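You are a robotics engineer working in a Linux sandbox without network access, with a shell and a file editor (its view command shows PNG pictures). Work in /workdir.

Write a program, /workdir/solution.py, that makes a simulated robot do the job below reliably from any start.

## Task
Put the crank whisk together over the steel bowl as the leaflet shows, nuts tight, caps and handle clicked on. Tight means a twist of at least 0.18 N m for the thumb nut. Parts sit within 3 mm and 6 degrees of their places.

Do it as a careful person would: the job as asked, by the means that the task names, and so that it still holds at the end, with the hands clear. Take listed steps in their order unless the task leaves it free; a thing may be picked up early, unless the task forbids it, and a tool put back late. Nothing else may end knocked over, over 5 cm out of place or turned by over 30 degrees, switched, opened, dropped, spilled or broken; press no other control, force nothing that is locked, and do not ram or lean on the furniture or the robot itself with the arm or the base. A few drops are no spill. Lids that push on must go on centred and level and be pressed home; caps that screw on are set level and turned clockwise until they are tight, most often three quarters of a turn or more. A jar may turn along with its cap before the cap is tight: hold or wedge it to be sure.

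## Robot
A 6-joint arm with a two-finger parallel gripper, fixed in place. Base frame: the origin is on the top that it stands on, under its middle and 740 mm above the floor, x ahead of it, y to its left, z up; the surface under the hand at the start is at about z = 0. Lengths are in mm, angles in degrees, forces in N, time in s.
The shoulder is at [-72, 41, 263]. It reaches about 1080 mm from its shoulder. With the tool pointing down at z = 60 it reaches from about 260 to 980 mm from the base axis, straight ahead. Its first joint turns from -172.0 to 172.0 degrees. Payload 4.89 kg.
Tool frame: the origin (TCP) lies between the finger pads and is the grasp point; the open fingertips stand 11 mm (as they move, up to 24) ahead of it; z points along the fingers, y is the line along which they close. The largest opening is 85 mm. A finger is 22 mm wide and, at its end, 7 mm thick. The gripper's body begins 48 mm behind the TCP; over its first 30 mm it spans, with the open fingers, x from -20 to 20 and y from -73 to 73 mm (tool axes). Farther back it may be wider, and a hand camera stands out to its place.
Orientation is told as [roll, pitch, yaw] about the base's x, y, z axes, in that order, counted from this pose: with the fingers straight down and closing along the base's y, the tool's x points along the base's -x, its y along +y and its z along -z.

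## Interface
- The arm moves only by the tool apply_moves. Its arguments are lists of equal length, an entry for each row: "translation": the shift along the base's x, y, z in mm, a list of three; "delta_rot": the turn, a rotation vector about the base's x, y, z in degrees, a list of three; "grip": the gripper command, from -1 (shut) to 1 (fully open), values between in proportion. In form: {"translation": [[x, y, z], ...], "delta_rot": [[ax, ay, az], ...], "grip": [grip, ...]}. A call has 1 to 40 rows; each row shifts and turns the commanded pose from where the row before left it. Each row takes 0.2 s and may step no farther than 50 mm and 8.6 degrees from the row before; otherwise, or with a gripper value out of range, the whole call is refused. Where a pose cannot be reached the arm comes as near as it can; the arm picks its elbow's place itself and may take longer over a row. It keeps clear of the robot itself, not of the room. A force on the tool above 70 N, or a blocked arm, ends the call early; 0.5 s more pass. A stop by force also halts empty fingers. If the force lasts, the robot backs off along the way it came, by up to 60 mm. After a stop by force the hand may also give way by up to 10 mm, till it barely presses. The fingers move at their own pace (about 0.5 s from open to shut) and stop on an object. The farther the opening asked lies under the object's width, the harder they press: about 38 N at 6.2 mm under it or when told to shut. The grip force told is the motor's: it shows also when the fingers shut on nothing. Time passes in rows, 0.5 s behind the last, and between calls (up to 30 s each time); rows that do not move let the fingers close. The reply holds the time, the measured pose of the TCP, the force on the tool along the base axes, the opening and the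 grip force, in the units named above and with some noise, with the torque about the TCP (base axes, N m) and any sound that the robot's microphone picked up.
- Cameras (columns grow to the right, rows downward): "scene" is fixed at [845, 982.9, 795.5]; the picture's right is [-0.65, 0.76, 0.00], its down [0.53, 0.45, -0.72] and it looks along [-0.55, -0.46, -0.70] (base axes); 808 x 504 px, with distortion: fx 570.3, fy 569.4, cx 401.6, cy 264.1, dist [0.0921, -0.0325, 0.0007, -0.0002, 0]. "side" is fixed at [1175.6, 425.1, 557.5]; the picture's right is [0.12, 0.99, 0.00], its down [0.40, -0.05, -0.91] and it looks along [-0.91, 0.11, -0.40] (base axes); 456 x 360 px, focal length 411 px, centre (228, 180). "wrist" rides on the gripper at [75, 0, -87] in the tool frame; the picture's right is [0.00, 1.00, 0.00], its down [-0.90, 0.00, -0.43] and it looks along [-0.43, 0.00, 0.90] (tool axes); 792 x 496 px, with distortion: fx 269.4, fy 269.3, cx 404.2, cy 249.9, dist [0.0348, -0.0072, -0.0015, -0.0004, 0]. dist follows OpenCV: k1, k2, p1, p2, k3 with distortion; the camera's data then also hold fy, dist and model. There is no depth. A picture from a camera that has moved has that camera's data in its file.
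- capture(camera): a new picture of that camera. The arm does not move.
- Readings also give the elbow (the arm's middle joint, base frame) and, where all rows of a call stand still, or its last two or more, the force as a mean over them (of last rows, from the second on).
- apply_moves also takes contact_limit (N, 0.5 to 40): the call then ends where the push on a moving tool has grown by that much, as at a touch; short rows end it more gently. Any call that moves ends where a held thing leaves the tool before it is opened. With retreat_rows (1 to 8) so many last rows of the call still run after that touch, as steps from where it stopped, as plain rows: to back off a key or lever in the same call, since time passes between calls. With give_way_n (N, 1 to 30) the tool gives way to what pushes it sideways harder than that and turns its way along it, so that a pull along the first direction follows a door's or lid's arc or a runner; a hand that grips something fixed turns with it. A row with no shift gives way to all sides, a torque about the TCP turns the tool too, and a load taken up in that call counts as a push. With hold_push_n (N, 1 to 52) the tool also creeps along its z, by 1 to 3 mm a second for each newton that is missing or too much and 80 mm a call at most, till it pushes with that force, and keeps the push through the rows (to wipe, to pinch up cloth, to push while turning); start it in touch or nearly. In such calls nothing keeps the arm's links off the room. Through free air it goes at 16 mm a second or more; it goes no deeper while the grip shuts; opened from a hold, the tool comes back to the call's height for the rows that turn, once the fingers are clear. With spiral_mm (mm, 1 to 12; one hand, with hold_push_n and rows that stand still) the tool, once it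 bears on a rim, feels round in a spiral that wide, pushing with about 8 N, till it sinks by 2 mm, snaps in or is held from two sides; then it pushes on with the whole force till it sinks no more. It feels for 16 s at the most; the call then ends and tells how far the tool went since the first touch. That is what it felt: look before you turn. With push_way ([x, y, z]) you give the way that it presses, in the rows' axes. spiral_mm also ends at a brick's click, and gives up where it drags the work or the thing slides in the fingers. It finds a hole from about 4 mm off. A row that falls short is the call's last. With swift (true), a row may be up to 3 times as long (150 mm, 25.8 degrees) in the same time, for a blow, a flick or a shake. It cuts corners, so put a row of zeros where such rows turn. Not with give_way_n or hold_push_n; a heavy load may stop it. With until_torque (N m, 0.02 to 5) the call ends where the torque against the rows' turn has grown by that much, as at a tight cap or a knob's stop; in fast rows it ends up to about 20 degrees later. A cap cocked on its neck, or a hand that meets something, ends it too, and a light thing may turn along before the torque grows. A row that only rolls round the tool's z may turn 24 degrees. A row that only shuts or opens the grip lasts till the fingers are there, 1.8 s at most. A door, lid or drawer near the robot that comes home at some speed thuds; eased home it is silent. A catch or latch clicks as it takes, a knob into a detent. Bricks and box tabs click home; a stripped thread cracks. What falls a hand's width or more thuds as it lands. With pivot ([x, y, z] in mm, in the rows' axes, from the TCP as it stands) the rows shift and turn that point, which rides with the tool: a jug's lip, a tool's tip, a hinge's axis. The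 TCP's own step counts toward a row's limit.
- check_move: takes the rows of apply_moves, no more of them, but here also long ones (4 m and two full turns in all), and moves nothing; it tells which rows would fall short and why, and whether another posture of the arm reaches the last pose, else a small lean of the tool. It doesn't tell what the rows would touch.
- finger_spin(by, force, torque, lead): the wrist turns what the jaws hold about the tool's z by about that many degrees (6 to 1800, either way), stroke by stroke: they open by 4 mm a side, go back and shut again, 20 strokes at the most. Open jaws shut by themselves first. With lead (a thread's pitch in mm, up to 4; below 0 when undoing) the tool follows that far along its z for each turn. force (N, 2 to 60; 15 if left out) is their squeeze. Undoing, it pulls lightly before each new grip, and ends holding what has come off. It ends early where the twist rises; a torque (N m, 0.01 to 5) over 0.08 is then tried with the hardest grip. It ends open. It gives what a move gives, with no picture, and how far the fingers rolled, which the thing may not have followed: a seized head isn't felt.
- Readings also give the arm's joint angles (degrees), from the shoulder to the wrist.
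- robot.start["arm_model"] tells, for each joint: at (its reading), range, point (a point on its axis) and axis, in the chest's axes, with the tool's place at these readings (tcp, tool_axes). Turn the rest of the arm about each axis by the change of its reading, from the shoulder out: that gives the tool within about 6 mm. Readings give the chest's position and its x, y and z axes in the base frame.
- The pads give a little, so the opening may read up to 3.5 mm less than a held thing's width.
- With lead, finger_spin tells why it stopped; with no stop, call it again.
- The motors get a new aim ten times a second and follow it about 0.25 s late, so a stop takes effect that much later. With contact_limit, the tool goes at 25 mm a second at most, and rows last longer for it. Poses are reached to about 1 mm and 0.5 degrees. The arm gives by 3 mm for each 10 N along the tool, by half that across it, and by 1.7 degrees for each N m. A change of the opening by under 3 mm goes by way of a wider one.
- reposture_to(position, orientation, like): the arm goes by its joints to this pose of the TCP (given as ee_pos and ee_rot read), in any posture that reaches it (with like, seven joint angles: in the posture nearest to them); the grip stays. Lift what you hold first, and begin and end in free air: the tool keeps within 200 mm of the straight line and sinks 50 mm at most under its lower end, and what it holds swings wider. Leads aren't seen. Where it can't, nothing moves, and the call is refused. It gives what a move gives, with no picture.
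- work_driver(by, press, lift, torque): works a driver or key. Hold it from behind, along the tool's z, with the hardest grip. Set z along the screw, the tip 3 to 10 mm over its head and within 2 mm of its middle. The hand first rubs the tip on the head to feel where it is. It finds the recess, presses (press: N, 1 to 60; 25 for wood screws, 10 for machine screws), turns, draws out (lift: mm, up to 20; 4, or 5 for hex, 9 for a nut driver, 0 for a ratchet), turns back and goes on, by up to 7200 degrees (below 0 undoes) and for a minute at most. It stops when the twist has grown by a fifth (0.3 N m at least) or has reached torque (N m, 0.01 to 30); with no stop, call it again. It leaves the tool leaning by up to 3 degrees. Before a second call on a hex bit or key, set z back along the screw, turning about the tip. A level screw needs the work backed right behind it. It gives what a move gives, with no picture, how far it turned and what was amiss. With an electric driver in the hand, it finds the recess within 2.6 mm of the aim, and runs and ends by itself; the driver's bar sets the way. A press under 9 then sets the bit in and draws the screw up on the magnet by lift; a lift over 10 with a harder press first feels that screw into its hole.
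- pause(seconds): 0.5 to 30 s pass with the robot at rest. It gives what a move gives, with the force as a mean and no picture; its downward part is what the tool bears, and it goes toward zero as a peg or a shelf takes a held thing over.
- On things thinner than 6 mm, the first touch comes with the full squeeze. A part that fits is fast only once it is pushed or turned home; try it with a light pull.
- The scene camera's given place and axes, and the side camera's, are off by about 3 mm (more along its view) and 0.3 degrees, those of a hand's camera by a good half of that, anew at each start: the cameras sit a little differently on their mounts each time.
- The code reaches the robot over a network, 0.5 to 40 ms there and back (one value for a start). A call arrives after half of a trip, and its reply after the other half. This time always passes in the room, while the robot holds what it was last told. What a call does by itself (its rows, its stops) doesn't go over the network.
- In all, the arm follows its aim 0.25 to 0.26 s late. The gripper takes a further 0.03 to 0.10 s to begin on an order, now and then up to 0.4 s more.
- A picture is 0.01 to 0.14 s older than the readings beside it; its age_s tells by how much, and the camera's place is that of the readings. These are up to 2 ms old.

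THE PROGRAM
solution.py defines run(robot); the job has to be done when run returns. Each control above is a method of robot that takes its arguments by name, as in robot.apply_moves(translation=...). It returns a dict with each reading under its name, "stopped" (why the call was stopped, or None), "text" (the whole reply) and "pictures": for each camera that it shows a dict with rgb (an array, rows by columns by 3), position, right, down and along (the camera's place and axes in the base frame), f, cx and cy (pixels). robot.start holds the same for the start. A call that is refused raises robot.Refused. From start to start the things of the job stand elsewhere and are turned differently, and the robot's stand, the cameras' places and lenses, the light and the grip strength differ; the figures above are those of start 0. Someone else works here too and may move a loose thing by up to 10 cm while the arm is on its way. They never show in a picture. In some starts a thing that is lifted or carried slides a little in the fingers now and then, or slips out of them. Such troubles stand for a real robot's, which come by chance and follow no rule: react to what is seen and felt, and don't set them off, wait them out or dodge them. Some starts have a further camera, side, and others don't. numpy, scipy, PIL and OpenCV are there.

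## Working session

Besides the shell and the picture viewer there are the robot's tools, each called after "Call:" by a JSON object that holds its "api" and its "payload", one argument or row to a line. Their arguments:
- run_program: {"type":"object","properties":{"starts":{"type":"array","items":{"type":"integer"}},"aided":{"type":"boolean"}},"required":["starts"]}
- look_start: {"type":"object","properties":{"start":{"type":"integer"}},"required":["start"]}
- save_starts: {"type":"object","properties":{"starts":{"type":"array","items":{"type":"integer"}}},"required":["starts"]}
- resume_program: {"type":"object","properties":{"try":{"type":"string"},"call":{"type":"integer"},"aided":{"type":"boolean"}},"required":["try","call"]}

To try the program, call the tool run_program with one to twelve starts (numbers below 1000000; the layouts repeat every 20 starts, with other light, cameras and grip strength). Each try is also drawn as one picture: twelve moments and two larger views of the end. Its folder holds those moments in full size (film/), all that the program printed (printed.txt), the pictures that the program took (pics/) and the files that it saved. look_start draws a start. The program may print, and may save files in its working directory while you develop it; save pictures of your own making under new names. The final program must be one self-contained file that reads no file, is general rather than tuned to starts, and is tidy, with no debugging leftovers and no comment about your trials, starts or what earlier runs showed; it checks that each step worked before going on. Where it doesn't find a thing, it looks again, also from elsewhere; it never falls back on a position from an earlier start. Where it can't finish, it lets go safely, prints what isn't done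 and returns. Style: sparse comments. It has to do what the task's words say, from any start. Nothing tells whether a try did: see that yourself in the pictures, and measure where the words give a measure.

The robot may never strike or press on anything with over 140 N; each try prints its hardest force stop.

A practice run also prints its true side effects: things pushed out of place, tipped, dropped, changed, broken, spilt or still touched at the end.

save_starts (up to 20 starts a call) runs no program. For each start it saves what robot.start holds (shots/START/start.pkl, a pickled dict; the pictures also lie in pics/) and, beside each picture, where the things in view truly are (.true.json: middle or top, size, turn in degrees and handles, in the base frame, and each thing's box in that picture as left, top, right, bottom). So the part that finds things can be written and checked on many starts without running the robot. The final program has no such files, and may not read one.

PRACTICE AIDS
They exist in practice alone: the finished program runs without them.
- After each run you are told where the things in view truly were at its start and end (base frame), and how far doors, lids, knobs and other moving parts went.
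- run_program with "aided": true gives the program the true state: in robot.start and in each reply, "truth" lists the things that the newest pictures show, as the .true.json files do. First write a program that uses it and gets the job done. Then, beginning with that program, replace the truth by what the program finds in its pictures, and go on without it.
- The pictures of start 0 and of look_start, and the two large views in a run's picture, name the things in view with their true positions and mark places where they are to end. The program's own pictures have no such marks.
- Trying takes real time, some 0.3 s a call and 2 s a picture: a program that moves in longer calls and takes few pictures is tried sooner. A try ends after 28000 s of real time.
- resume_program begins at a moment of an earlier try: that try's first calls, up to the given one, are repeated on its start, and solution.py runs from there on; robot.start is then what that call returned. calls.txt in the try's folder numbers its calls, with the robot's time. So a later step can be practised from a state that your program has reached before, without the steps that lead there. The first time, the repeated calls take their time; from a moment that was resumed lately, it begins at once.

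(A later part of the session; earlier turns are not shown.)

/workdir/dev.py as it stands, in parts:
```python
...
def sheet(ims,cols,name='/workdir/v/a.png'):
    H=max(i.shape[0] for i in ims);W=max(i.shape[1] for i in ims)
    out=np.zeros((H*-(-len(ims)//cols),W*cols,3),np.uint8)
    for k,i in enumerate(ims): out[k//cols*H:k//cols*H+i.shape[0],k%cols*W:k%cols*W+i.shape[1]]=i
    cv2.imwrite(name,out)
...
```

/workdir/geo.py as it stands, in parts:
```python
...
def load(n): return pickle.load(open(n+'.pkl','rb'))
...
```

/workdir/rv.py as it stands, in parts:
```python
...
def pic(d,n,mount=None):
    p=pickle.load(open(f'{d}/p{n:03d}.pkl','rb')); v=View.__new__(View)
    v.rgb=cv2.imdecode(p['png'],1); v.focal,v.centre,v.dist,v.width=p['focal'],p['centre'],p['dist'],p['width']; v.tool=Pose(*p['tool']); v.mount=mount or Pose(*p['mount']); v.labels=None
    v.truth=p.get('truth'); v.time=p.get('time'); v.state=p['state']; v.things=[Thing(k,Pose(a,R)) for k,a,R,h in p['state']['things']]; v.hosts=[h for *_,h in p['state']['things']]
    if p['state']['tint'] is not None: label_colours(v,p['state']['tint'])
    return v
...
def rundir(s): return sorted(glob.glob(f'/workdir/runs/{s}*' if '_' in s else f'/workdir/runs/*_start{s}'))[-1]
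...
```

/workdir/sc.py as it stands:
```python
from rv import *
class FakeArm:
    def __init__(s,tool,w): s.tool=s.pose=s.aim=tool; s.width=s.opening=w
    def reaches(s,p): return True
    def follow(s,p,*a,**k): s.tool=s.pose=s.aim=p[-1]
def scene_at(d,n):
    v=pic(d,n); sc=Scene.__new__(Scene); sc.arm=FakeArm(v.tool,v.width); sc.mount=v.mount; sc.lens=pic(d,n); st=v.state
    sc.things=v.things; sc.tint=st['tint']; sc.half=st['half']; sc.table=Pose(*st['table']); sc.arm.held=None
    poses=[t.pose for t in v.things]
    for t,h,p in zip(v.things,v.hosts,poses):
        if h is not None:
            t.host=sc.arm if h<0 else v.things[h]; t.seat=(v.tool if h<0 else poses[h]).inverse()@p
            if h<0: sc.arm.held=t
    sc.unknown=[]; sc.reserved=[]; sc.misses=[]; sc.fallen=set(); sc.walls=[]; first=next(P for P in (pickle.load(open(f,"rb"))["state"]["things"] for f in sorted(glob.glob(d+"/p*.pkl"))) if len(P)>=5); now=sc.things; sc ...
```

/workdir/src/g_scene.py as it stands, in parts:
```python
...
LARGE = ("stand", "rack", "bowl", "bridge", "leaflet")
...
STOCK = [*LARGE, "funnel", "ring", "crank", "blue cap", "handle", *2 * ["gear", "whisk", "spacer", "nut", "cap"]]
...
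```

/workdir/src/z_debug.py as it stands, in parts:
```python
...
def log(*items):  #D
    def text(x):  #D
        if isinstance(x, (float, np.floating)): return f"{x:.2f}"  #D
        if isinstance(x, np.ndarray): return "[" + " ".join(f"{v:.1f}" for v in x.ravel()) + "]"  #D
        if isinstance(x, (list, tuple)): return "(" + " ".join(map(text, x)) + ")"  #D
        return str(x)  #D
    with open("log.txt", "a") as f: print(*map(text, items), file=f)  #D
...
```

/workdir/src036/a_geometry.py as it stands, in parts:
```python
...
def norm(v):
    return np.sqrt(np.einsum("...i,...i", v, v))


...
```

Call:
{"api": "run_program", "payload": {
  "starts": [88,100,102,106,107,108,92,96,97,93],
  "aided": true
}}

```text
start 88: the program ran to its end; ended at 1335 s after 751 calls; force stops 0; side effects: none; picture: runs/038_start88/film.png
truly, at the start (base frame, mm): whisk stand middle [424.0, 278.0, 79.0], turned -2.0 degrees; bowl ring middle [139.0, 298.0, 6.0], turned 31.0 degrees; footed steel bowl middle [56.0, 545.0, 52.0], turned -158.0 degrees; gear bridge middle [440.0, 469.0, 37.0], turned 0.0 degrees; spacer middle [902.0, 274.0, 20.0], turned 1.0 degrees; wire whisk middle [655.0, 455.0, 78.0], turned 0.0 degrees; small gear middle [910.0, 95.0, 9.0], turned 91.0 degrees; spacer middle [812.0, 269.0, 20.0], turned -97.0 degrees; wire whisk middle [843.0, 207.0, 22.0], turned 149.0 degrees; small gear middle [696.0, 196.0, 9.0], turned -178.0 degrees; crank gear middle [737.0, 360.0, 32.0], turned 7.0 degrees; sugar funnel middle [820.0, 454.0, 116.0], turned 0.0 degrees; thumb nut middle [422.0, 106.0, 8.0], turned -9.0 degrees; spindle cap middle [593.0, 144.0, 7.0], turned 117.0 degrees; thumb nut middle [715.0, 585.0, 8.0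], turned -3.0 degrees; spindle cap middle [625.0, 313.0, 7.0], turned 69.0 degrees
truly, at the end (base frame, mm): whisk stand middle [423.0, 276.0, 79.0], turned -2.0 degrees; bowl ring middle [422.0, 276.0, 24.0], turned -2.0 degrees; footed steel bowl middle [423.0, 277.0, 70.0], turned 147.0 degrees; gear bridge middle [424.0, 304.0, 170.0], turned -2.0 degrees; spacer middle [295.0, 279.0, 113.0], turned 8.0 degrees; wire whisk middle [465.0, 276.0, 111.0], turned -22.0 degrees; small gear middle [466.0, 276.0, 158.0], turned 99.0 degrees; spacer middle [551.0, 273.0, 113.0], turned -48.0 degrees; wire whisk middle [382.0, 277.0, 111.0], turned -6.0 degrees; small gear middle [382.0, 277.0, 158.0], turned 161.0 degrees; crank gear middle [438.0, 276.0, 181.0], turned -1.0 degrees; sugar funnel middle [425.0, 341.0, 149.0], turned 59.0 degrees; thumb nut middle [295.0, 280.0, 153.0], turned -60.0 degrees; spindle cap middle [382.0, 277.0, 175.0], turned 126.0 degrees; thumb nut middle [551.0, 273.0, 153.0], turned -24.0 degrees; spindle cap middle [465.0, 276.0, 175.0], turned 117.0 degrees

start 100: the program ran to its end; ended at 1418 s after 776 calls; force stops 0; side effects: none; picture: runs/038_start100/film.png
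truly, at the start (base frame, mm): whisk stand middle [120.0, 401.0, 79.0], turned 154.0 degrees; bowl ring middle [-64.0, 214.0, 6.0], turned 73.0 degrees; footed steel bowl middle [-244.0, 371.0, 52.0], turned 45.0 degrees; gear bridge middle [-39.0, 614.0, 37.0], turned -137.0 degrees; spacer middle [373.0, 611.0, 20.0], turned -81.0 degrees; wire whisk middle [290.0, 931.0, 64.0], turned 105.0 degrees; small gear middle [467.0, 806.0, 9.0], turned -117.0 degrees; spacer middle [229.0, 706.0, 20.0], turned -165.0 degrees; wire whisk middle [279.0, 566.0, 22.0], turned -30.0 degrees; small gear middle [225.0, 968.0, 9.0], turned 141.0 degrees; crank gear middle [123.0, 908.0, 32.0], turned 35.0 degrees; sugar funnel middle [233.0, 877.0, 116.0], turned 45.0 degrees; thumb nut middle [427.0, 398.0, 8.0], turned 140.0 degrees; spindle cap middle [267.0, 761.0, 7.0], turned -104.0 degrees; thumb nut middle [198.0, 609.0, 8.0], turned 144.0 degrees; spindle cap middle [272.0, 629.0, 7.0], turned 9.0 degrees
truly, at the end (base frame, mm): whisk stand middle [120.0, 400.0, 79.0], turned 154.0 degrees; bowl ring middle [121.0, 400.0, 24.0], turned -28.0 degrees; footed steel bowl middle [120.0, 401.0, 70.0], turned -55.0 degrees; gear bridge middle [133.0, 424.0, 169.0], turned -26.0 degrees; spacer middle [234.0, 343.0, 113.0], turned -106.0 degrees; wire whisk middle [83.0, 419.0, 111.0], turned -85.0 degrees; small gear middle [83.0, 419.0, 158.0], turned -29.0 degrees; spacer middle [5.0, 457.0, 113.0], turned -176.0 degrees; wire whisk middle [157.0, 381.0, 111.0], turned 96.0 degrees; small gear middle [157.0, 381.0, 158.0], turned -131.0 degrees; crank gear middle [134.0, 393.0, 181.0], turned -26.0 degrees; sugar funnel middle [149.0, 457.0, 148.0], turned 33.0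 degrees; thumb nut middle [235.0, 343.0, 153.0], turned 131.0 degrees; spindle cap middle [157.0, 381.0, 175.0], turned -35.0 degrees; thumb nut middle [5.0, 457.0, 153.0], turned 178.0 degrees; spindle cap middle [83.0, 419.0, 175.0], turned 88.0 degrees

start 102: the program ran to its end; ended at 1601 s after 920 calls; force stops 0; side effects: none; picture: runs/038_start102/film.png
truly, at the start (base frame, mm): whisk stand middle [383.0, -97.0, 79.0], turned 58.0 degrees; bowl ring middle [213.0, 101.0, 6.0], turned -71.0 degrees; footed steel bowl middle [381.0, 300.0, 52.0], turned 44.0 degrees; gear bridge middle [592.0, 49.0, 37.0], turned -43.0 degrees; spacer middle [648.0, -159.0, 20.0], turned -173.0 degrees; wire whisk middle [597.0, -169.0, 22.0], turned 148.0 degrees; small gear middle [944.0, -116.0, 9.0], turned 112.0 degrees; spacer middle [667.0, -432.0, 20.0], turned -135.0 degrees; wire whisk middle [850.0, -284.0, 26.0], turned 9.0 degrees; small gear middle [750.0, -463.0, 9.0], turned 92.0 degrees; crank gear middle [656.0, -264.0, 32.0], turned -14.0 degrees; sugar funnel middle [865.0, -236.0, 116.0], turned -40.0 degrees; thumb nut middle [675.0, -516.0, 8.0], turned -35.0 degrees; spindle cap middle [701.0, -399.0, 7.0], turned 125.0 degrees; thumb nut middle [921.0, -403.0, 8.0], turned -130.0 degrees; spindle cap middle [415.0, -418.0, 7.0], turned -74.0 degrees
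truly, at the end (base frame, mm): whisk stand middle [382.0, -96.0, 79.0], turned 58.0 degrees; bowl ring middle [383.0, -97.0, 24.0], turned -135.0 degrees; footed steel bowl middle [384.0, -97.0, 70.0], turned -66.0 degrees; gear bridge middle [406.0, -110.0, 169.0], turned -123.0 degrees; spacer middle [451.0, 11.0, 113.0], turned -131.0 degrees; wire whisk middle [404.0, -60.0, 111.0], turned -103.0 degrees; small gear middle [360.0, -130.0, 158.0], turned -4.0 degrees; spacer middle [313.0, -204.0, 113.0], turned 97.0 degrees; wire whisk middle [360.0, -130.0, 111.0], turned 69.0 degrees; small gear middle [404.0, -60.0, 158.0], turned 23.0 degrees; crank gear middle [374.0, -108.0, 181.0], turned -122.0 degrees; sugar funnel middle [436.0, -130.0, 148.0], turned -48.0 degrees; thumb nut middle [313.0, -204.0, 153.0], turned -62.0 degrees; spindle cap middle [360.0, -130.0, 175.0], turned 130.0 degrees; thumb nut middle [451.0, 12.0, 153.0], turned -138.0 degrees; spindle cap middle [404.0, -60.0, 175.0], turned -112.0 degrees

start 106: the program ran to its end; ended at 1238 s after 673 calls; force stops 0; side effects: none; picture: runs/038_start106/film.png
truly, at the start (base frame, mm): whisk stand middle [462.0, -146.0, 79.0], turned -39.0 degrees; bowl ring middle [205.0, -40.0, 6.0], turned -55.0 degrees; footed steel bowl middle [358.0, 185.0, 52.0], turned -47.0 degrees; gear bridge middle [570.0, 0.0, 37.0], turned -42.0 degrees; spacer middle [441.0, -447.0, 20.0], turned -13.0 degrees; wire whisk middle [623.0, -479.0, 22.0], turned -45.0 degrees; small gear middle [687.0, -333.0, 9.0], turned -29.0 degrees; spacer middle [869.0, -487.0, 20.0], turned -32.0 degrees; wire whisk middle [780.0, -172.0, 64.0], turned -43.0 degrees; small gear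 middle [759.0, -359.0, 9.0], turned -2.0 degrees; crank gear middle [646.0, -278.0, 32.0], turned -122.0 degrees; sugar funnel middle [874.0, -286.0, 116.0], turned -30.0 degrees; thumb nut middle [767.0, -609.0, 8.0], turned -154.0 degrees; spindle cap middle [511.0, -365.0, 7.0], turned -96.0 degrees; thumb nut middle [476.0, -406.0, 8.0], turned 123.0 degrees; spindle cap middle [768.0, -440.0, 7.0], turned -113.0 degrees
truly, at the end (base frame, mm): whisk stand middle [462.0, -146.0, 79.0], turned -39.0 degrees; bowl ring middle [463.0, -146.0, 24.0], turned -70.0 degrees; footed steel bowl middle [463.0, -145.0, 70.0], turned -93.0 degrees; gear bridge middle [480.0, -125.0, 169.0], turned -39.0 degrees; spacer middle [562.0, -227.0, 113.0], turned 73.0 degrees; wire whisk middle [431.0, -120.0, 111.0], turned 20.0 degrees; small gear middle [431.0, -120.0, 158.0], turned -53.0 degrees; spacer middle [364.0, -65.0, 113.0], turned 94.0 degrees; wire whisk middle [496.0, -173.0, 111.0], turned -133.0 degrees; small gear middle [496.0, -173.0, 158.0], turned -86.0 degrees; crank gear middle [475.0, -156.0, 181.0], turned -37.0 degrees; sugar funnel middle [503.0, -97.0, 148.0], turned 36.0 degrees; thumb nut middle [363.0, -65.0, 153.0], turned -24.0 degrees; spindle cap middle [496.0, -173.0, 175.0], turned -90.0 degrees; thumb nut middle [562.0, -227.0, 153.0], turned 179.0 degrees; spindle cap middle [431.0, -120.0, 175.0], turned -108.0 degrees

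start 107: the program ran to its end; ended at 1344 s after 773 calls; force stops 0; side effects: none; picture: runs/038_start107/film.png
truly, at the start (base frame, mm): whisk stand middle [475.0, -142.0, 79.0], turned -45.0 degrees; bowl ring middle [221.0, -21.0, 6.0], turned -70.0 degrees; footed steel bowl middle [334.0, 196.0, 52.0], turned -44.0 degrees; gear bridge middle [579.0, -11.0, 37.0], turned -51.0 degrees; spacer middle [830.0, -159.0, 20.0], turned 58.0 degrees; wire whisk middle [982.0, -312.0, 22.0], turned 41.0 degrees; small gear middle [556.0, -602.0, 9.0], turned -154.0 degrees; spacer middle [782.0, -504.0, 20.0], turned 29.0 degrees; wire whisk middle [906.0, -243.0, 25.0], turned 160.0 degrees; small gear middle [554.0, -397.0, 9.0], turned 113.0 degrees; crank gear middle [705.0, -274.0, 32.0], turned -45.0 degrees; sugar funnel middle [859.0, -302.0, 116.0], turned -46.0 degrees; thumb nut middle [698.0, -435.0, 8.0], turned -171.0 degrees; spindle cap middle [672.0, -626.0, 7.0], turned 71.0 degrees; thumb nut middle [472.0, -306.0, 8.0], turned 31.0 degrees; spindle cap middle [799.0, -364.0, 7.0], turned 179.0 degrees
truly, at the end (base frame, mm): whisk stand middle [475.0, -142.0, 79.0], turned -45.0 degrees; bowl ring middle [476.0, -142.0, 24.0], turned -110.0 degrees; footed steel bowl middle [475.0, -141.0, 70.0], turned -83.0 degrees; gear bridge middle [495.0, -123.0, 169.0], turned -45.0 degrees; wire whisk middle [505.0, -172.0, 111.0], turned 139.0 degrees; small gear middle [445.0, -112.0, 158.0], turned -143.0 degrees; spacer middle [566.0, -233.0, 113.0], turned 34.0 degrees; wire whisk middle [445.0, -112.0, 111.0], turned 110.0 degrees; small gear middle [505.0, -172.0, 158.0], turned 125.0 degrees; crank gear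 middle [486.0, -153.0, 181.0], turned -45.0 degrees; sugar funnel middle [521.0, -97.0, 148.0], turned 15.0 degrees; thumb nut middle [566.0, -233.0, 153.0], turned -179.0 degrees; spindle cap middle [445.0, -112.0, 175.0], turned 91.0 degrees; thumb nut middle [384.0, -52.0, 153.0], turned -77.0 degrees; spindle cap middle [505.0, -172.0, 175.0], turned 90.0 degrees; axle cap middle [475.0, -142.0, 204.0], turned 70.0 degrees

start 108: the program ran to its end; ended at 1312 s after 733 calls; force stops 0; side effects: none; picture: runs/038_start108/film.png
truly, at the start (base frame, mm): whisk stand middle [424.0, 277.0, 79.0], turned -2.0 degrees; bowl ring middle [140.0, 298.0, 6.0], turned 30.0 degrees; footed steel bowl middle [57.0, 545.0, 52.0], turned -158.0 degrees; gear bridge middle [441.0, 468.0, 37.0], turned 0.0 degrees; spacer middle [902.0, 273.0, 20.0], turned 1.0 degrees; wire whisk middle [655.0, 455.0, 78.0], turned 0.0 degrees; small gear middle [910.0, 94.0, 9.0], turned 91.0 degrees; spacer middle [813.0, 268.0, 20.0], turned -97.0 degrees; wire whisk middle [844.0, 206.0, 22.0], turned 149.0 degrees; small gear middle [696.0, 195.0, 9.0], turned -178.0 degrees; crank gear middle [737.0, 359.0, 32.0], turned 7.0 degrees; sugar funnel middle [820.0, 453.0, 116.0], turned 0.0 degrees; thumb nut middle [423.0, 105.0, 8.0], turned -9.0 degrees; spindle cap middle [594.0, 143.0, 7.0], turned 117.0 degrees; thumb nut middle [715.0, 584.0, 8.0], turned -3.0 degrees; spindle cap middle [625.0, 312.0, 7.0], turned 69.0 degrees
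truly, at the end (base frame, mm): whisk stand middle [423.0, 276.0, 79.0], turned -1.0 degrees; bowl ring middle [422.0, 277.0, 24.0], turned -11.0 degrees; footed steel bowl middle [423.0, 276.0, 70.0], turned 153.0 degrees; gear bridge middle [424.0, 304.0, 170.0], turned -2.0 degrees; spacer middle [295.0, 279.0, 113.0], turned 1.0 degrees; wire whisk middle [465.0, 275.0, 111.0], turned -21.0 degrees; small gear middle [465.0, 275.0, 158.0], turned 112.0 degrees; spacer middle [551.0, 273.0, 113.0], turned -49.0 degrees; wire whisk middle [381.0, 278.0, 111.0], turned -15.0 degrees; small gear middle [381.0, 278.0, 158.0], turned 151.0 degrees; crank gear middle [439.0, 276.0, 181.0], turned -1.0 degrees; sugar funnel middle [426.0, 340.0, 149.0], turned 58.0 degrees; thumb nut middle [295.0, 280.0, 153.0], turned -59.0 degrees; spindle cap middle [381.0, 278.0, 175.0], turned 125.0 degrees; thumb nut middle [551.0, 273.0, 153.0], turned -23.0 degrees; spindle cap middle [465.0, 275.0, 175.0], turned 118.0 degrees

start 92: the program ran to its end; ended at 1422 s after 814 calls; force stops 0; side effects: none; picture: runs/038_start92/film.png
truly, at the start (base frame, mm): whisk stand middle [311.0, 138.0, 79.0], turned -97.0 degrees; bowl ring middle [120.0, 203.0, 6.0], turned -19.0 degrees; footed steel bowl middle [70.0, 416.0, 52.0], turned -17.0 degrees; gear bridge middle [390.0, 395.0, 37.0], turned 8.0 degrees; spacer middle [939.0, 174.0, 20.0], turned -158.0 degrees; wire whisk middle [674.0, 484.0, 22.0], turned -64.0 degrees; small gear middle [772.0, 16.0, 9.0], turned 172.0 degrees; spacer middle [514.0, 193.0, 20.0], turned 76.0 degrees; wire whisk middle [648.0, 79.0, 22.0], turned 9.0 degrees; small gear middle [919.0, 383.0, 9.0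], turned -170.0 degrees; crank gear middle [501.0, 83.0, 32.0], turned -150.0 degrees; sugar funnel middle [821.0, 401.0, 116.0], turned -4.0 degrees; thumb nut middle [465.0, 211.0, 8.0], turned 178.0 degrees; spindle cap middle [727.0, 315.0, 7.0], turned -29.0 degrees; thumb nut middle [785.0, 177.0, 8.0], turned 76.0 degrees; spindle cap middle [806.0, 310.0, 7.0], turned 50.0 degrees
truly, at the end (base frame, mm): whisk stand middle [308.0, 138.0, 79.0], turned -97.0 degrees; bowl ring middle [309.0, 139.0, 24.0], turned -89.0 degrees; footed steel bowl middle [309.0, 138.0, 70.0], turned -142.0 degrees; gear bridge middle [336.0, 135.0, 169.0], turned -97.0 degrees; spacer middle [325.0, 265.0, 113.0], turned -105.0 degrees; wire whisk middle [304.0, 96.0, 111.0], turned -92.0 degrees; small gear middle [315.0, 180.0, 158.0], turned -105.0 degrees; spacer middle [292.0, 11.0, 113.0], turned 18.0 degrees; wire whisk middle [314.0, 180.0, 111.0], turned -45.0 degrees; small gear middle [304.0, 96.0, 158.0], turned 152.0 degrees; crank gear middle [306.0, 124.0, 181.0], turned -98.0 degrees; sugar funnel middle [373.0, 130.0, 148.0], turned -31.0 degrees; thumb nut middle [324.0, 265.0, 153.0], turned -66.0 degrees; spindle cap middle [304.0, 96.0, 175.0], turned 125.0 degrees; thumb nut middle [292.0, 11.0, 153.0], turned 45.0 degrees; spindle cap middle [314.0, 180.0, 175.0], turned -122.0 degrees

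start 96: the program ran to its end; ended at 1349 s after 691 calls; force stops 0; side effects: none; picture: runs/038_start96/film.png
truly, at the start (base frame, mm): whisk stand middle [3.0, 405.0, 79.0], turned 46.0 degrees; bowl ring middle [-175.0, 185.0, 6.0], turned 15.0 degrees; footed steel bowl middle [-432.0, 329.0, 52.0], turned -36.0 degrees; gear bridge middle [-140.0, 478.0, 37.0], turned 48.0 degrees; spacer middle [418.0, 521.0, 20.0], turned 138.0 degrees; wire whisk middle [98.0, 656.0, 62.0], turned -160.0 degrees; small gear middle [226.0, 477.0, 9.0], turned -139.0 degrees; spacer middle [353.0, 509.0, 20.0], turned -35.0 degrees; wire whisk middle [307.0, 772.0, 22.0], turned 134.0 degrees; small gear middle [138.0, 931.0, 9.0], turned 81.0 degrees; crank gear middle [27.0, 855.0, 32.0], turned 139.0 degrees; sugar funnel middle [162.0, 806.0, 116.0], turned 45.0 degrees; thumb nut middle [270.0, 447.0, 8.0], turned -14.0 degrees; spindle cap middle [319.0, 600.0, 7.0], turned -173.0 degrees; thumb nut middle [171.0, 357.0, 8.0], turned 13.0 degrees; spindle cap middle [412.0, 657.0, 7.0], turned -80.0 degrees
truly, at the end (base frame, mm): whisk stand middle [49.0, 467.0, 79.0], turned 61.0 degrees; bowl ring middle [47.0, 466.0, 24.0], turned -6.0 degrees; footed steel bowl middle [48.0, 466.0, 70.0], turned -94.0 degrees; gear bridge middle [25.0, 481.0, 169.0], turned 61.0 degrees; spacer middle [110.0, 580.0, 113.0], turned 173.0 degrees; wire whisk middle [29.0, 431.0, 111.0], turned 18.0 degrees; small gear middle [29.0, 431.0, 158.0], turned 74.0 degrees; spacer middle [-13.0, 355.0, 113.0], turned -1.0 degrees; wire whisk middle [69.0, 505.0, 111.0], turned 179.0 degrees; small gear middle [69.0, 505.0, 158.0], turned 166.0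 degrees; crank gear middle [56.0, 480.0, 181.0], turned 61.0 degrees; sugar funnel middle [-7.0, 498.0, 148.0], turned 108.0 degrees; thumb nut middle [110.0, 580.0, 153.0], turned 70.0 degrees; spindle cap middle [29.0, 431.0, 175.0], turned -160.0 degrees; thumb nut middle [-13.0, 355.0, 153.0], turned -28.0 degrees; spindle cap middle [69.0, 505.0, 175.0], turned -57.0 degrees

start 97: the program ran to its end; ended at 1302 s after 743 calls; force stops 0; side effects: none; picture: runs/038_start97/film.png
truly, at the start (base frame, mm): whisk stand middle [429.0, 235.0, 79.0], turned 1.0 degrees; bowl ring middle [159.0, 190.0, 6.0], turned -16.0 degrees; footed steel bowl middle [91.0, 396.0, 52.0], turned -8.0 degrees; gear bridge middle [435.0, 424.0, 37.0], turned 0.0 degrees; spacer middle [631.0, -10.0, 20.0], turned -95.0 degrees; wire whisk middle [811.0, 341.0, 26.0], turned 133.0 degrees; small gear middle [828.0, -58.0, 9.0], turned -98.0 degrees; spacer middle [932.0, 367.0, 20.0], turned 124.0 degrees; wire whisk middle [684.0, -63.0, 23.0], turned 123.0 degrees; small gear middle [665.0, 147.0, 9.0], turned 103.0 degrees; crank gear middle [830.0, 151.0, 32.0], turned -134.0 degrees; sugar funnel middle [824.0, 411.0, 116.0], turned 0.0 degrees; thumb nut middle [745.0, 214.0, 8.0], turned 156.0 degrees; spindle cap middle [699.0, -3.0, 7.0], turned 103.0 degrees; thumb nut middle [680.0, 293.0, 8.0], turned 106.0 degrees; spindle cap middle [844.0, 320.0, 7.0], turned -180.0 degrees
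truly, at the end (base frame, mm): whisk stand middle [428.0, 235.0, 79.0], turned 1.0 degrees; bowl ring middle [428.0, 235.0, 24.0], turned -16.0 degrees; footed steel bowl middle [428.0, 235.0, 70.0], turned -58.0 degrees; gear bridge middle [429.0, 263.0, 170.0], turned 1.0 degrees; spacer middle [301.0, 234.0, 113.0], turned -38.0 degrees; wire whisk middle [471.0, 236.0, 111.0], turned -147.0 degrees; small gear middle [471.0, 236.0, 158.0], turned -75.0 degrees; spacer middle [557.0, 237.0, 113.0], turned 121.0 degrees; wire whisk middle [388.0, 235.0, 111.0], turned 165.0 degrees; small gear middle [388.0, 235.0, 158.0], turned 114.0 degrees; crank gear middle [444.0, 236.0, 181.0], turned 0.0 degrees; sugar funnel middle [428.0, 299.0, 149.0], turned 62.0 degrees; thumb nut middle [300.0, 234.0, 153.0], turned 121.0 degrees; spindle cap middle [388.0, 235.0, 175.0], turned 173.0 degrees; thumb nut middle [556.0, 237.0, 153.0], turned 30.0 degrees; spindle cap middle [471.0, 236.0, 175.0], turned 91.0 degrees

start 93: the program ran to its end; ended at 1206 s after 680 calls; force stops 0; side effects: none; picture: runs/038_start93/film.png
truly, at the start (base frame, mm): whisk stand middle [176.0, 599.0, 79.0], turned -6.0 degrees; bowl ring middle [115.0, 777.0, 6.0], turned -67.0 degrees; footed steel bowl middle [445.0, 837.0, 52.0], turned -89.0 degrees; gear bridge middle [454.0, 562.0, 37.0], turned -84.0 degrees; spacer middle [486.0, 367.0, 20.0], turned 172.0 degrees; wire whisk middle [570.0, 257.0, 22.0], turned 111.0 degrees; small gear middle [192.0, 83.0, 9.0], turned 170.0 degrees; spacer middle [262.0, 123.0, 20.0], turned -172.0 degrees; wire whisk middle [364.0, 21.0, 22.0], turned -93.0 degrees; small gear middle [121.0, 321.0,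 9.0], turned 88.0 degrees; crank gear middle [273.0, 431.0, 32.0], turned 87.0 degrees; sugar funnel middle [466.0, 116.0, 116.0], turned -87.0 degrees; thumb nut middle [227.0, 262.0, 8.0], turned 85.0 degrees; spindle cap middle [316.0, 177.0, 7.0], turned -139.0 degrees; thumb nut middle [542.0, 199.0, 8.0], turned 88.0 degrees; spindle cap middle [167.0, 237.0, 7.0], turned 47.0 degrees
truly, at the end (base frame, mm): whisk stand middle [176.0, 598.0, 79.0], turned -6.0 degrees; bowl ring middle [176.0, 598.0, 24.0], turned -83.0 degrees; footed steel bowl middle [177.0, 598.0, 70.0], turned -135.0 degrees; gear bridge middle [178.0, 626.0, 169.0], turned -6.0 degrees; spacer middle [303.0, 586.0, 113.0], turned 117.0 degrees; wire whisk middle [217.0, 594.0, 111.0], turned -118.0 degrees; small gear middle [217.0, 594.0, 158.0], turned -167.0 degrees; spacer middle [48.0, 611.0, 113.0], turned -158.0 degrees; wire whisk middle [133.0, 604.0, 111.0], turned 24.0 degrees; small gear middle [133.0, 604.0, 158.0], turned 32.0 degrees; crank gear middle [190.0, 597.0, 181.0], turned -6.0 degrees; sugar funnel middle [182.0, 662.0, 148.0], turned -13.0 degrees; thumb nut middle [303.0, 585.0, 153.0], turned 84.0 degrees; spindle cap middle [133.0, 604.0, 175.0], turned -135.0 degrees; thumb nut middle [49.0, 611.0, 153.0], turned 175.0 degrees; spindle cap middle [217.0, 594.0, 175.0], turned 10.0 degrees
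```

```bash
cd /workdir; python3 ok.py 038; cat runs/038_start*/printed.txt; grep -h "polish" runs/038_start*/log.txt | tr '\n' ';' | cut -c1-2500; cp -r src src038; df -h /workdir | tail -1; grep -n "def way_to_drag" -A42 src/h_plans.py
```

```text
start100 {'snap': 4} torque 2 adj 5    short: would fall short: row 4, 5, 6 (row 4: the arm would meet the robot's body; short by 27.0 mm and 0.0 degrees; no clear posture reaches the last pose from here; it does with the tool turned by [-14.0, - ['ring:no way there', 'spacer:the grasp missed', 'whisk:it is not where it was']
start102 {'snap': 4} torque 2 adj 7 END 1599.30 115.94 248 MB ['ring:the ring slipped out of the fingers', 'bowl:it does not go in', 'whisk:it is not where it was', 'handle:the handle slipped out of the fingers']
start106 {'snap': 4} torque 2 adj 5 END 1236.20 88.78 275 MB []
start107 {'snap': 4} torque 2 adj 6 END 1342.50 80.91 247 MB ['nut:the nut slipped out of the fingers', 'nut:the nut slipped out of the fingers', 'crank:the crank slid down and hangs by its top']
start108 {'snap': 4} torque 2 adj 7 END 1309.90 72.47 250 MB ['ring:the hand met something', 'ring:it is not where it was', 'blue cap:it does not go in']
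start88 {'snap': 4} torque 2 adj 4 END 1333.60 76.69 249 MB ['bowl:the bowl slipped out of the fingers', 'nut:the nut slipped out of the fingers', 'nut:the nut slipped out of the fingers']
start92 {'snap': 4} torque 2 adj 5 END 1420.00 91.49 247 MB ['cap:the cap slipped out of the fingers']
start93 {'snap': 4} torque 2 adj 4 END 1204.50 74.41 248 MB []
start96 {'snap': 4} torque 2 adj 5 END 1347.40 106.27 250 MB ['nut:no way to its place']
start97 {'snap': 4} torque 2 adj 5 END 1300.50 78.07 248 MB ['ring:the ring sits askew', 'spacer:the grasp missed']
  polish 0 [274.6 930.2 95.0] 18.00 0.53;  polish 0 [274.6 930.2 95.0] 18.00 0.53;  polish 0 [296.5 594.9 24.6] 85.00 0.63;  polish 0 [276.4 929.9 95.0] 18.00 0.30;  polish 0 [-191.7 399.0 24.6] 85.00 0.48;  polish 0 [-191.7 399.0 24.6] 85.00 0.48;  polish 0 [-192.1 399.4 24.6] 85.00 0.45;  polish 0 [615.8 -141.7 24.6] 85.00 0.43;  polish 0 [615.8 -141.7 24.6] 85.00 0.43;  polish 1 [858.0 -251.6 31.2] 80.72 0.57;  polish 0 [616.2 -142.1 24.6] 85.00 0.49;  polish 0 [599.8 -131.5 25.9] 84.47 0.51;  polish 0 [761.5 -599.5 24.6] 85.00 0.27;  polish 0 [553.2 -245.3 93.8] 13.05 0.26;  polish 0 [598.7 -501.7 25.4] 84.96 0.67;  polish 0 [774.7 -179.8 96.3] 17.84 0.72;  polish 0 [1003.6 -338.1 24.6] 85.00 0.56;  polish 0 [897.1 -274.6 31.2] 80.54 0.58;  polish 0 [862.1 233.4 24.6] 85.00 0.60;  polish 0 [655.1 454.9 112.0] 0.00 0.79;  polish 0 [861.6 234.5 25.4] 84.60 0.58;  polish 0 [655.0 455.3 112.0] 0.00 0.70;  polish 0 [651.4 46.4 24.6] 85.00 0.59;  polish 0 [641.7 475.9 24.6] 85.00 0.51;  polish 0 [600.6 271.4 24.6] 85.00 0.47;  polish 0 [600.6 271.4 24.6] 85.00 0.47;  polish 0 [331.2 24.3 24.6] 85.00 0.57;  polish 0 [600.5 271.6 24.6] 85.00 0.43;  polish 0 [281.9 750.0 24.6] 85.00 0.64;  polish 0 [90.6 669.2 91.9] 26.72 0.70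;  polish 0 [657.2 -82.4 24.6] 85.00 0.51;  polish 0 [835.0 363.7 30.9] 82.53 0.58;
/dev/vda        252G   12G   70G  15% /
292:def way_to_drag(scene, stand):
293-    """If the stand's nuts cannot be turned: a grip on a stud, a pose to pull it to, and the parts in the way."""
294-    def merit(pose):
295-        room = nut_room(scene, pose)
296-        return min(room, 20) - 25 * (room < 2)
297-
298-    if nut_room(scene, stand.pose) > 4:
299-        return None
300-    least, best = merit(stand.pose), None
301-    fixed, clearance = Obstacles([MOUNT_PLATE, *scene.walls]), Clearance(scene.solids(stand), 26)
302-    for side, angle, reach in itertools.product((-1, 1), range(-90, 91, 30), (25, 42, 60, 75, 90, 105)):
303-        lead, trail = stand.pose.out(side * np.array([POST * X + reach * heading(angle), -POST * X]))
304-        goal = upright(lead - POST * unit(lead - trail), bearing(side * (lead - trail)))
305-        swept = np.vstack([pose.out(skin_of("stand")) for pose in line(stand.pose, goal)])
306-        if abs(wrap(goal.yaw - stand.pose.yaw)) > 22 or fixed.gap(swept) < 4:
307-            continue
308-        met = [thing for thing in scene.things if thing is not stand and Obstacles(thing.solids).gap(swept) < 4]
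309-        gain = merit(goal) - reach / 15 - abs(angle) / 45 - sum(5 if thing.kind in JOINTS else np.inf for thing in met)
310-        for lean, yaw in itertools.product((0, 15, -15, 30, -30), (90, -90, 70, -70, 110, -110)) if gain > least else ():
311-            grip = pinch(8, 118, lean, angle + yaw, side * POST * X, abs(abs(yaw) - 90) / 8)[0]
312-            worth = gain - grip.cost - clearance.strain(hold_and_back(stand.pose @ grip.tool, goal @ grip.tool))
313-            if worth > least:
314-                least, best = worth, (grip._replace(tool=stand.pose @ grip.tool), goal, met)
315-    return best
316-
317-
318-def way_to_shift(scene, rack, things, cost):
319-    """A grip on the rack and a pose close to its place, at which one of the things can be taken at less than this cost."""
320-    home, best = rack.pose, None
321-    moving = [thing for thing in scene.things if rack in (thing, thing.host)]
322-    load, solids = home.into(np.vstack([thing.skin for thing in moving])), scene.solids(*moving)
323-    around, clearance = Obstacles([MOUNT_PLATE, *solids, *scene.reserved]), Clearance(solids, 84)
324-    grips = [pinch(66, 101, lean, yaw)[0] for lean in LEANS[:7] for yaw in (0, 180)]
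325-    for angle, yaw in itertools.product(range(0, 360, 45), (-16, 0, 16)):
326-        rack.pose = goal = upright(home.p + 36 * heading(angle), home.yaw + yaw)
327-        if around.gap(np.vstack([pose.out(load) for pose in line(home, goal)])) < 4:
328-            continue
329-        strains = [grip.cost + clearance.strain(hold_and_back(home @ grip.tool, goal @ grip.tool)) for grip in grips]
330-        plan = cheapest(choose(scene, thing, [grip for grip in grips_of(thing) if grip.cost < cost], [thing.pose]) for thing in things)
331-        if plan and plan.cost + min(strains) / 2 < cost:
332-            grip = grips[np.argmin(strains)]
333-            cost, best = plan.cost + min(strains) / 2, (grip._replace(tool=home @ grip.tool), goal)
334-    rack.pose = home
```

```bash
cd /workdir && grep -n "polish\|== whisk\|TROUBLE\|gone\|plan whisk\|confirm\|TEST" runs/038_start102/log.txt | sed -n 1,75p | cut -c1-150; tail -3 runs/038_start100/log.txt | cut -c1-200
```

```text
56:  polish 0 [615.8 -141.7 24.6] 85.00 0.43
78:  polish 0 [615.8 -141.7 24.6] 85.00 0.43
82:  polish 1 [858.0 -251.6 31.2] 80.72 0.57
86:  polish 0 [616.2 -142.1 24.6] 85.00 0.49
96:  confirm [213.5 101.5 0.0] [1.0 0.3 0.0] 0.78
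101:TROUBLE the ring slipped out of the fingers 
106:  gone ()
115:  confirm [214.7 103.9 0.0] [0.6 0.2 0.0] 0.85
135:  confirm [383.9 301.6 0.0] [2.9 1.2 0.0] 0.78
166:  confirm [371.3 317.4 0.0] [-0.3 -7.3 0.0] 0.83
167:TROUBLE it does not go in 
176:  confirm [371.1 317.6 0.0] [-0.1 0.2 0.0] 0.81
195:  confirm [667.6 -431.7 0.0] [0.6 1.0 0.0] 0.86
208:  confirm [648.1 -159.5 0.0] [0.6 -0.2 0.0] 0.80
223:  confirm [573.2 28.5 0.0] [0.4 0.1 0.0] 0.95
239:  confirm [675.5 -516.1 0.0] [-0.1 -0.6 0.0] 0.59
256:  confirm [920.9 -403.5 0.0] [1.9 -0.0 0.0] 0.49
263:  confirm [509.5 -334.1 0.0] [0.2 -0.2 0.0] 0.64
266:  confirm [509.0 -334.1 0.0] [-0.5 0.1 0.0] 0.62
280:== whisk 0 865.70 70.65
285:  plan whisk 85.00 45.00 9 27 5.90 ([0.0 0.0 70.0])
287:  confirm [616.2 -142.1 24.6] [0.0 0.0 0.0] 0.15
291:  gone ((crank 0.68))
296:  polish 0 [599.8 -131.5 25.9] 84.47 0.51
297:TROUBLE it is not where it was 
298:== whisk 1 896.50 75.37
299:  plan whisk 84.47 45.00 9 27 4.30 ([0.0 0.0 70.0])
301:  confirm [600.8 -129.8 25.9] [1.0 1.7 0.0] 0.71
314:== whisk 0 950.80 77.06
315:  plan whisk 80.72 90.00 33 51 22.97 ([-39.0 -22.5 4.0] [-39.0 -22.5 70.0])
317:  confirm [858.0 -251.3 31.2] [-0.0 0.3 0.0] 0.63
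325:  confirm [463.2 -335.9 24.6] [-1.1 1.3 0.0] 0.56
326:  plan whisk 85.00 45.00 9 27 3.48 ([0.0 0.0 70.0])
328:  confirm [464.2 -334.8 24.6] [0.9 1.0 0.0] 0.69
349:  confirm [750.3 -463.2 0.0] [0.2 -0.2 0.0] 0.57
367:  confirm [943.6 -115.9 0.0] [0.9 0.8 0.0] 0.49
382:  confirm [415.1 -418.1 0.0] [0.3 -0.4 0.0] 0.96
395:  confirm [701.1 -399.0 0.0] [0.2 -0.3 0.0] 0.97
408:  confirm [863.4 -235.5 84.0] [-0.1 1.0 0.0] 0.68
422:  confirm [642.8 -261.3 0.0] [1.0 -0.0 0.0] 0.50
440:  confirm [628.8 -466.5 0.0] [0.5 -0.1 0.0] 0.74
445:TROUBLE the handle slipped out of the fingers 
450:  gone ()
464:  confirm [464.0 -353.0 37.8] [1.7 0.2 0.0] 0.48
480:  confirm [525.6 -369.6 10.7] [0.3 0.1 0.0] 0.61
492:  confirm [486.8 -406.5 0.0] [0.5 -0.1 0.0] 0.73
506:  confirm [735.1 -349.1 0.0] [0.4 -0.0 0.0] 0.95
END 1416.10 117.23 252 MB
   way 0.94
   short: would fall short: row 4, 5, 6 (row 4: the arm would meet the robot's body; short by 27.0 mm and 0.0 degrees; no clear posture reaches the last pose from here; it does with the tool turned by
```

```bash
cd /workdir && sed '/== ring/q' runs/038_start106/log.txt | grep -v "pic " | cut -c1-100 | awk 'NR<130'; grep -n "polish" runs/038_start10[26]/log.txt
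```

```text
  candidate stand [465.1 -147.2 -0.0] 0.00 0.82 0.55
  candidate rack [806.3 -248.6 -0.0] 0.00 0.38 0.51
  candidate bowl [355.0 188.3 -0.0] 0.00 0.56 0.52
  candidate bowl [616.3 112.9 -0.0] 0.00 0.24 0.38
  candidate bridge [554.5 -20.6 -0.0] 0.00 0.72 0.66
  candidate leaflet [666.0 46.7 -0.0] 0.00 0.73 0.60
  candidate rack [806.3 -248.6 -0.0] 0.00 0.38 0.51
  candidate bowl [355.0 188.3 -0.0] 0.00 0.56 0.52
mount [74.3 0.8 -87.7]
  candidate funnel [873.1 -285.1 84.0] 0.00 0.63 0.73
  candidate ring [204.9 -39.8 -0.0] 0.00 0.85 0.87
  candidate crank [654.1 -265.2 -0.0] 0.00 0.63 0.67
  candidate blue cap [693.3 -588.7 -0.0] 0.00 0.88 0.99
  candidate handle [629.5 -560.5 -0.0] 0.00 0.71 0.81
  candidate gear [686.6 -333.0 -0.0] 0.00 0.83 0.76
  candidate gear [759.0 -359.1 -0.0] 0.00 0.83 0.74
  candidate whisk [598.7 -501.8 24.6] 85.00 0.66 0.66
  candidate whisk [761.5 -599.5 24.6] 85.00 0.37 0.26
  candidate whisk [469.0 -397.8 24.6] 85.00 0.36 0.26
  candidate whisk [537.2 -167.9 64.2] 55.00 0.34 0.09
  candidate whisk [537.2 -155.2 64.2] 55.00 0.34 0.19
  candidate whisk [553.3 -245.3 93.8] 13.31 0.32 0.27
  candidate whisk [433.1 -119.4 64.2] 55.00 0.32 0.11
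  candidate whisk [484.8 -378.1 95.0] 18.00 0.32 0.22
  candidate whisk [782.1 -163.3 92.8] 17.37 0.30 0.27
  candidate whisk [781.1 -160.8 112.0] 0.00 0.29 0.15
  candidate whisk [480.6 -390.8 112.0] 0.00 0.23 0.22
  candidate whisk [388.7 584.7 112.0] 0.00 0.22 0.02
  polish 0 [761.5 -599.5 24.6] 85.00 0.27
  candidate spacer [440.8 -447.6 -0.0] 0.00 0.70 0.94
  candidate spacer [869.3 -487.3 -0.0] 0.00 0.69 0.91
  candidate nut [476.3 -405.6 -0.0] 0.00 0.81 0.76
  candidate nut [767.5 -609.1 -0.0] 0.00 0.72 0.66
  candidate cap [510.8 -364.8 -0.0] 0.00 0.85 0.95
  candidate cap [768.3 -439.7 -0.0] 0.00 0.81 0.98
  candidate whisk [552.1 -174.2 64.2] 55.00 0.33 0.10
  candidate whisk [433.1 -119.4 64.2] 55.00 0.33 0.11
  candidate whisk [537.2 -155.2 64.2] 55.00 0.33 0.19
  candidate whisk [553.3 -245.3 93.8] 13.31 0.33 0.27
  candidate whisk [782.1 -163.3 92.8] 17.37 0.30 0.27
  candidate whisk [781.1 -160.8 112.0] 0.00 0.29 0.15
  candidate whisk [126.0 439.7 95.0] 18.00 0.29 0.03
  candidate whisk [388.7 584.7 112.0] 0.00 0.22 0.02
  candidate whisk [329.1 644.0 112.0] 0.00 0.22 0.07
  polish 0 [553.2 -245.3 93.8] 13.05 0.26
  polish 0 [598.7 -501.7 25.4] 84.96 0.67
   way -37.43
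   way None
   way None
  candidate whisk [411.8 -98.3 64.2] 55.00 0.43 0.10
  candidate whisk [418.2 -108.9 64.2] 55.00 0.41 0.12
  candidate whisk [424.6 -102.5 64.2] 55.00 0.40 0.15
  candidate whisk [774.8 -180.3 95.6] 17.64 0.38 0.71
  polish 0 [774.7 -179.8 96.3] 17.84 0.72
  site crank None 3.98
== ring 0 177.80 49.92
runs/038_start102/log.txt:56:  polish 0 [615.8 -141.7 24.6] 85.00 0.43
runs/038_start102/log.txt:78:  polish 0 [615.8 -141.7 24.6] 85.00 0.43
runs/038_start102/log.txt:82:  polish 1 [858.0 -251.6 31.2] 80.72 0.57
runs/038_start102/log.txt:86:  polish 0 [616.2 -142.1 24.6] 85.00 0.49
runs/038_start102/log.txt:296:  polish 0 [599.8 -131.5 25.9] 84.47 0.51
runs/038_start106/log.txt:45:  polish 0 [761.5 -599.5 24.6] 85.00 0.27
runs/038_start106/log.txt:61:  polish 0 [553.2 -245.3 93.8] 13.05 0.26
runs/038_start106/log.txt:65:  polish 0 [598.7 -501.7 25.4] 84.96 0.67
runs/038_start106/log.txt:84:  polish 0 [774.7 -179.8 96.3] 17.84 0.72
```

```bash
cd /workdir && cat > t96.py <<'E'
from sc import *
d=rundir(sys.argv[1]); ims=[]
PAL=np.array([[255,0,255],[90,140,170],[40,110,220],[160,160,0],[255,0,0],[0,0,255],[0,128,255],[0,255,255],[255,255,255],[0,0,0],[0,160,0]],np.uint8)
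for n in sys.argv[2:]:
    v=pic(d,int(n)); ims+=[v.rgb[...,::-1].copy(),PAL[v.labels]]
sheet(ims,2)
E
python3 t96.py 038_start106 2 8; grep -h "candidate rack" runs/03[5-8]*/log.txt | awk '{print $(NF-1)}' | sort | uniq -c | tr '\n' ' '
```

```text
     12 0.20       9 0.21       3 0.22       1 0.23       1 0.24       1 0.25       1 0.30       1 0.31       2 0.33       1 0.34       4 0.35       2 0.37       3 0.38       2 0.40       3 0.41       4 0.42       4 0.43       3 0.44       3 0.45       2 0.46       1 0.47       4 0.48       6 0.49       2 0.50       5 0.51       2 0.52       8 0.53       1 0.54       4 0.55       1 0.56       1 0.61 
```

View /workdir/v/a.png

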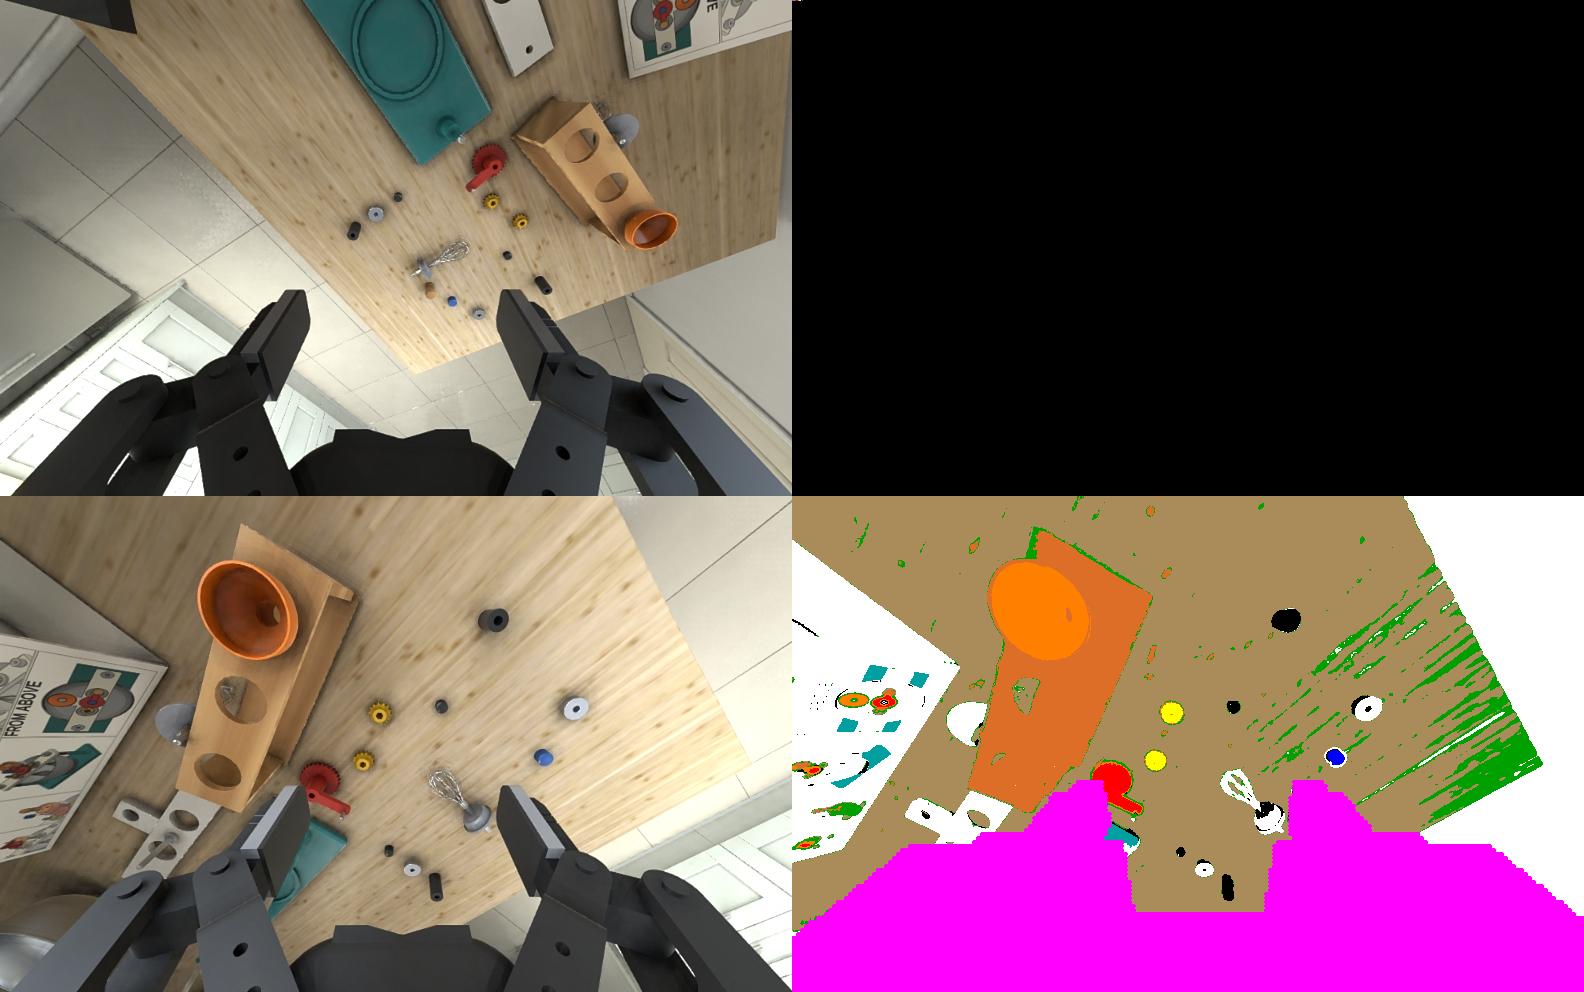

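```bash
cd /workdir && cat > t97.py <<'E'
from rv import *
import re,collections
R=collections.defaultdict(list)
for d in sorted(glob.glob('/workdir/runs/03[1-9]_start*')):
    L=open(d+'/log.txt').read().split('== ring')[0]
    n=max(int(l.split()[1]) for l in L.split(' drag')[0].split(' site')[0].splitlines() if l.strip().startswith('pic '))+1
    T=pickle.load(open(f'{d}/p{n:03d}.pkl','rb'))['state']['things']
    for m in set(re.findall(r'candidate ([a-z ]+) \[(.*)\].* (\S+) (\S+)\n',L)):
        p=np.array(m[1].split(),float); ok=any(k==m[0] and norm(a-p)<(35 if k in LARGE else 15) for k,a,_,_ in T)
        R[m[0],ok].append((float(m[2]),float(m[3]),d.split('/')[-1].replace('_start','/')))
for k in dict.fromkeys(STOCK):
    if k=='whisk': continue
    f=lambda r:r[0]+max(r[1],.5*(k in LARGE))
    print(k,'TRUE',sorted(R[k,True],key=f)[:4],'\n     FALSE',sorted(R[k,False],key=f)[-4:])
E
python3 t97.py | tr -d "'" 
```

```text
stand TRUE [(0.54, 0.42, 038/93), (0.64, 0.35, 032/7), (0.64, 0.45, 034/7), (0.68, 0.39, 033/51)] 
     FALSE [(0.71, 0.41, 036/70), (0.77, 0.51, 033/50), (0.82, 0.36, 033/56), (0.78, 0.65, 038/96)]
rack TRUE [(0.33, 0.27, 033/53), (0.35, 0.34, 034/53), (0.35, 0.49, 034/7), (0.35, 0.36, 034/7)] 
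     FALSE [(0.24, 0.32, 037/83), (0.25, 0.23, 033/54), (0.25, 0.32, 037/83), (0.26, 0.2, 033/51)]
bowl TRUE [(0.36, 0.34, 036/70), (0.38, 0.5, 037/84), (0.38, 0.53, 037/85), (0.42, 0.49, 036/64)] 
     FALSE [(0.27, 0.24, 033/50), (0.27, 0.19, 033/56), (0.27, 0.13, 038/102), (0.3, 0.1, 037/85)]
bridge TRUE [(0.67, 0.51, 032/7), (0.68, 0.44, 037/78), (0.68, 0.46, 038/100), (0.7, 0.46, 033/51)] 
     FALSE [(0.73, 0.43, 031/46), (0.74, 0.46, 034/55), (0.81, 0.48, 037/87), (0.74, 0.83, 036/73)]
leaflet TRUE [(0.59, 0.6, 038/100), (0.6, 0.6, 036/71), (0.63, 0.6, 034/53), (0.66, 0.6, 032/7)] 
     FALSE []
funnel TRUE [(0.58, 0.59, 034/0), (0.58, 0.64, 034/2), (0.65, 0.61, 037/81), (0.62, 0.65, 036/70)] 
     FALSE []
ring TRUE [(0.94, 0.55, 033/51), (0.64, 0.92, 031/49), (0.87, 0.74, 036/71), (0.9, 0.75, 031/42)] 
     FALSE []
crank TRUE [(0.43, 0.55, 038/100), (0.44, 0.55, 038/100), (0.45, 0.68, 036/70), (0.56, 0.59, 035/80)] 
     FALSE [(0.21, 0.27, 038/100)]
blue cap TRUE [(0.6, 0.77, 036/71), (0.71, 0.79, 033/51), (0.72, 0.88, 034/7), (0.71, 0.9, 033/59)] 
     FALSE []
handle TRUE [(0.58, 0.61, 037/84), (0.62, 0.61, 031/49), (0.63, 0.6, 036/71), (0.66, 0.58, 031/44)] 
     FALSE []
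gear TRUE [(0.59, 0.46, 034/0), (0.54, 0.67, 031/46), (0.7, 0.53, 038/102), (0.45, 0.8, 031/46)] 
     FALSE []
spacer TRUE [(0.45, 0.76, 032/7), (0.45, 0.79, 034/7), (0.69, 0.57, 036/71), (0.66, 0.63, 033/56)] 
     FALSE [(0.29, 0.22, 031/46)]
nut TRUE [(0.64, 0.49, 034/2), (0.68, 0.48, 032/7), (0.6, 0.6, 037/86), (0.65, 0.55, 036/67)] 
     FALSE [(0.42, 0.05, 031/46), (0.5, 0.0, 031/46), (0.52, 0.0, 031/46), (0.58, 0.18, 031/46)]
cap TRUE [(0.34, 0.42, 031/46), (0.3, 0.81, 037/84), (0.2, 0.96, 031/44), (0.49, 0.79, 034/4)] 
     FALSE [(0.34, 0.27, 031/46), (0.33, 0.33, 031/46), (0.28, 0.42, 031/44), (0.38, 0.48, 031/46)]
```

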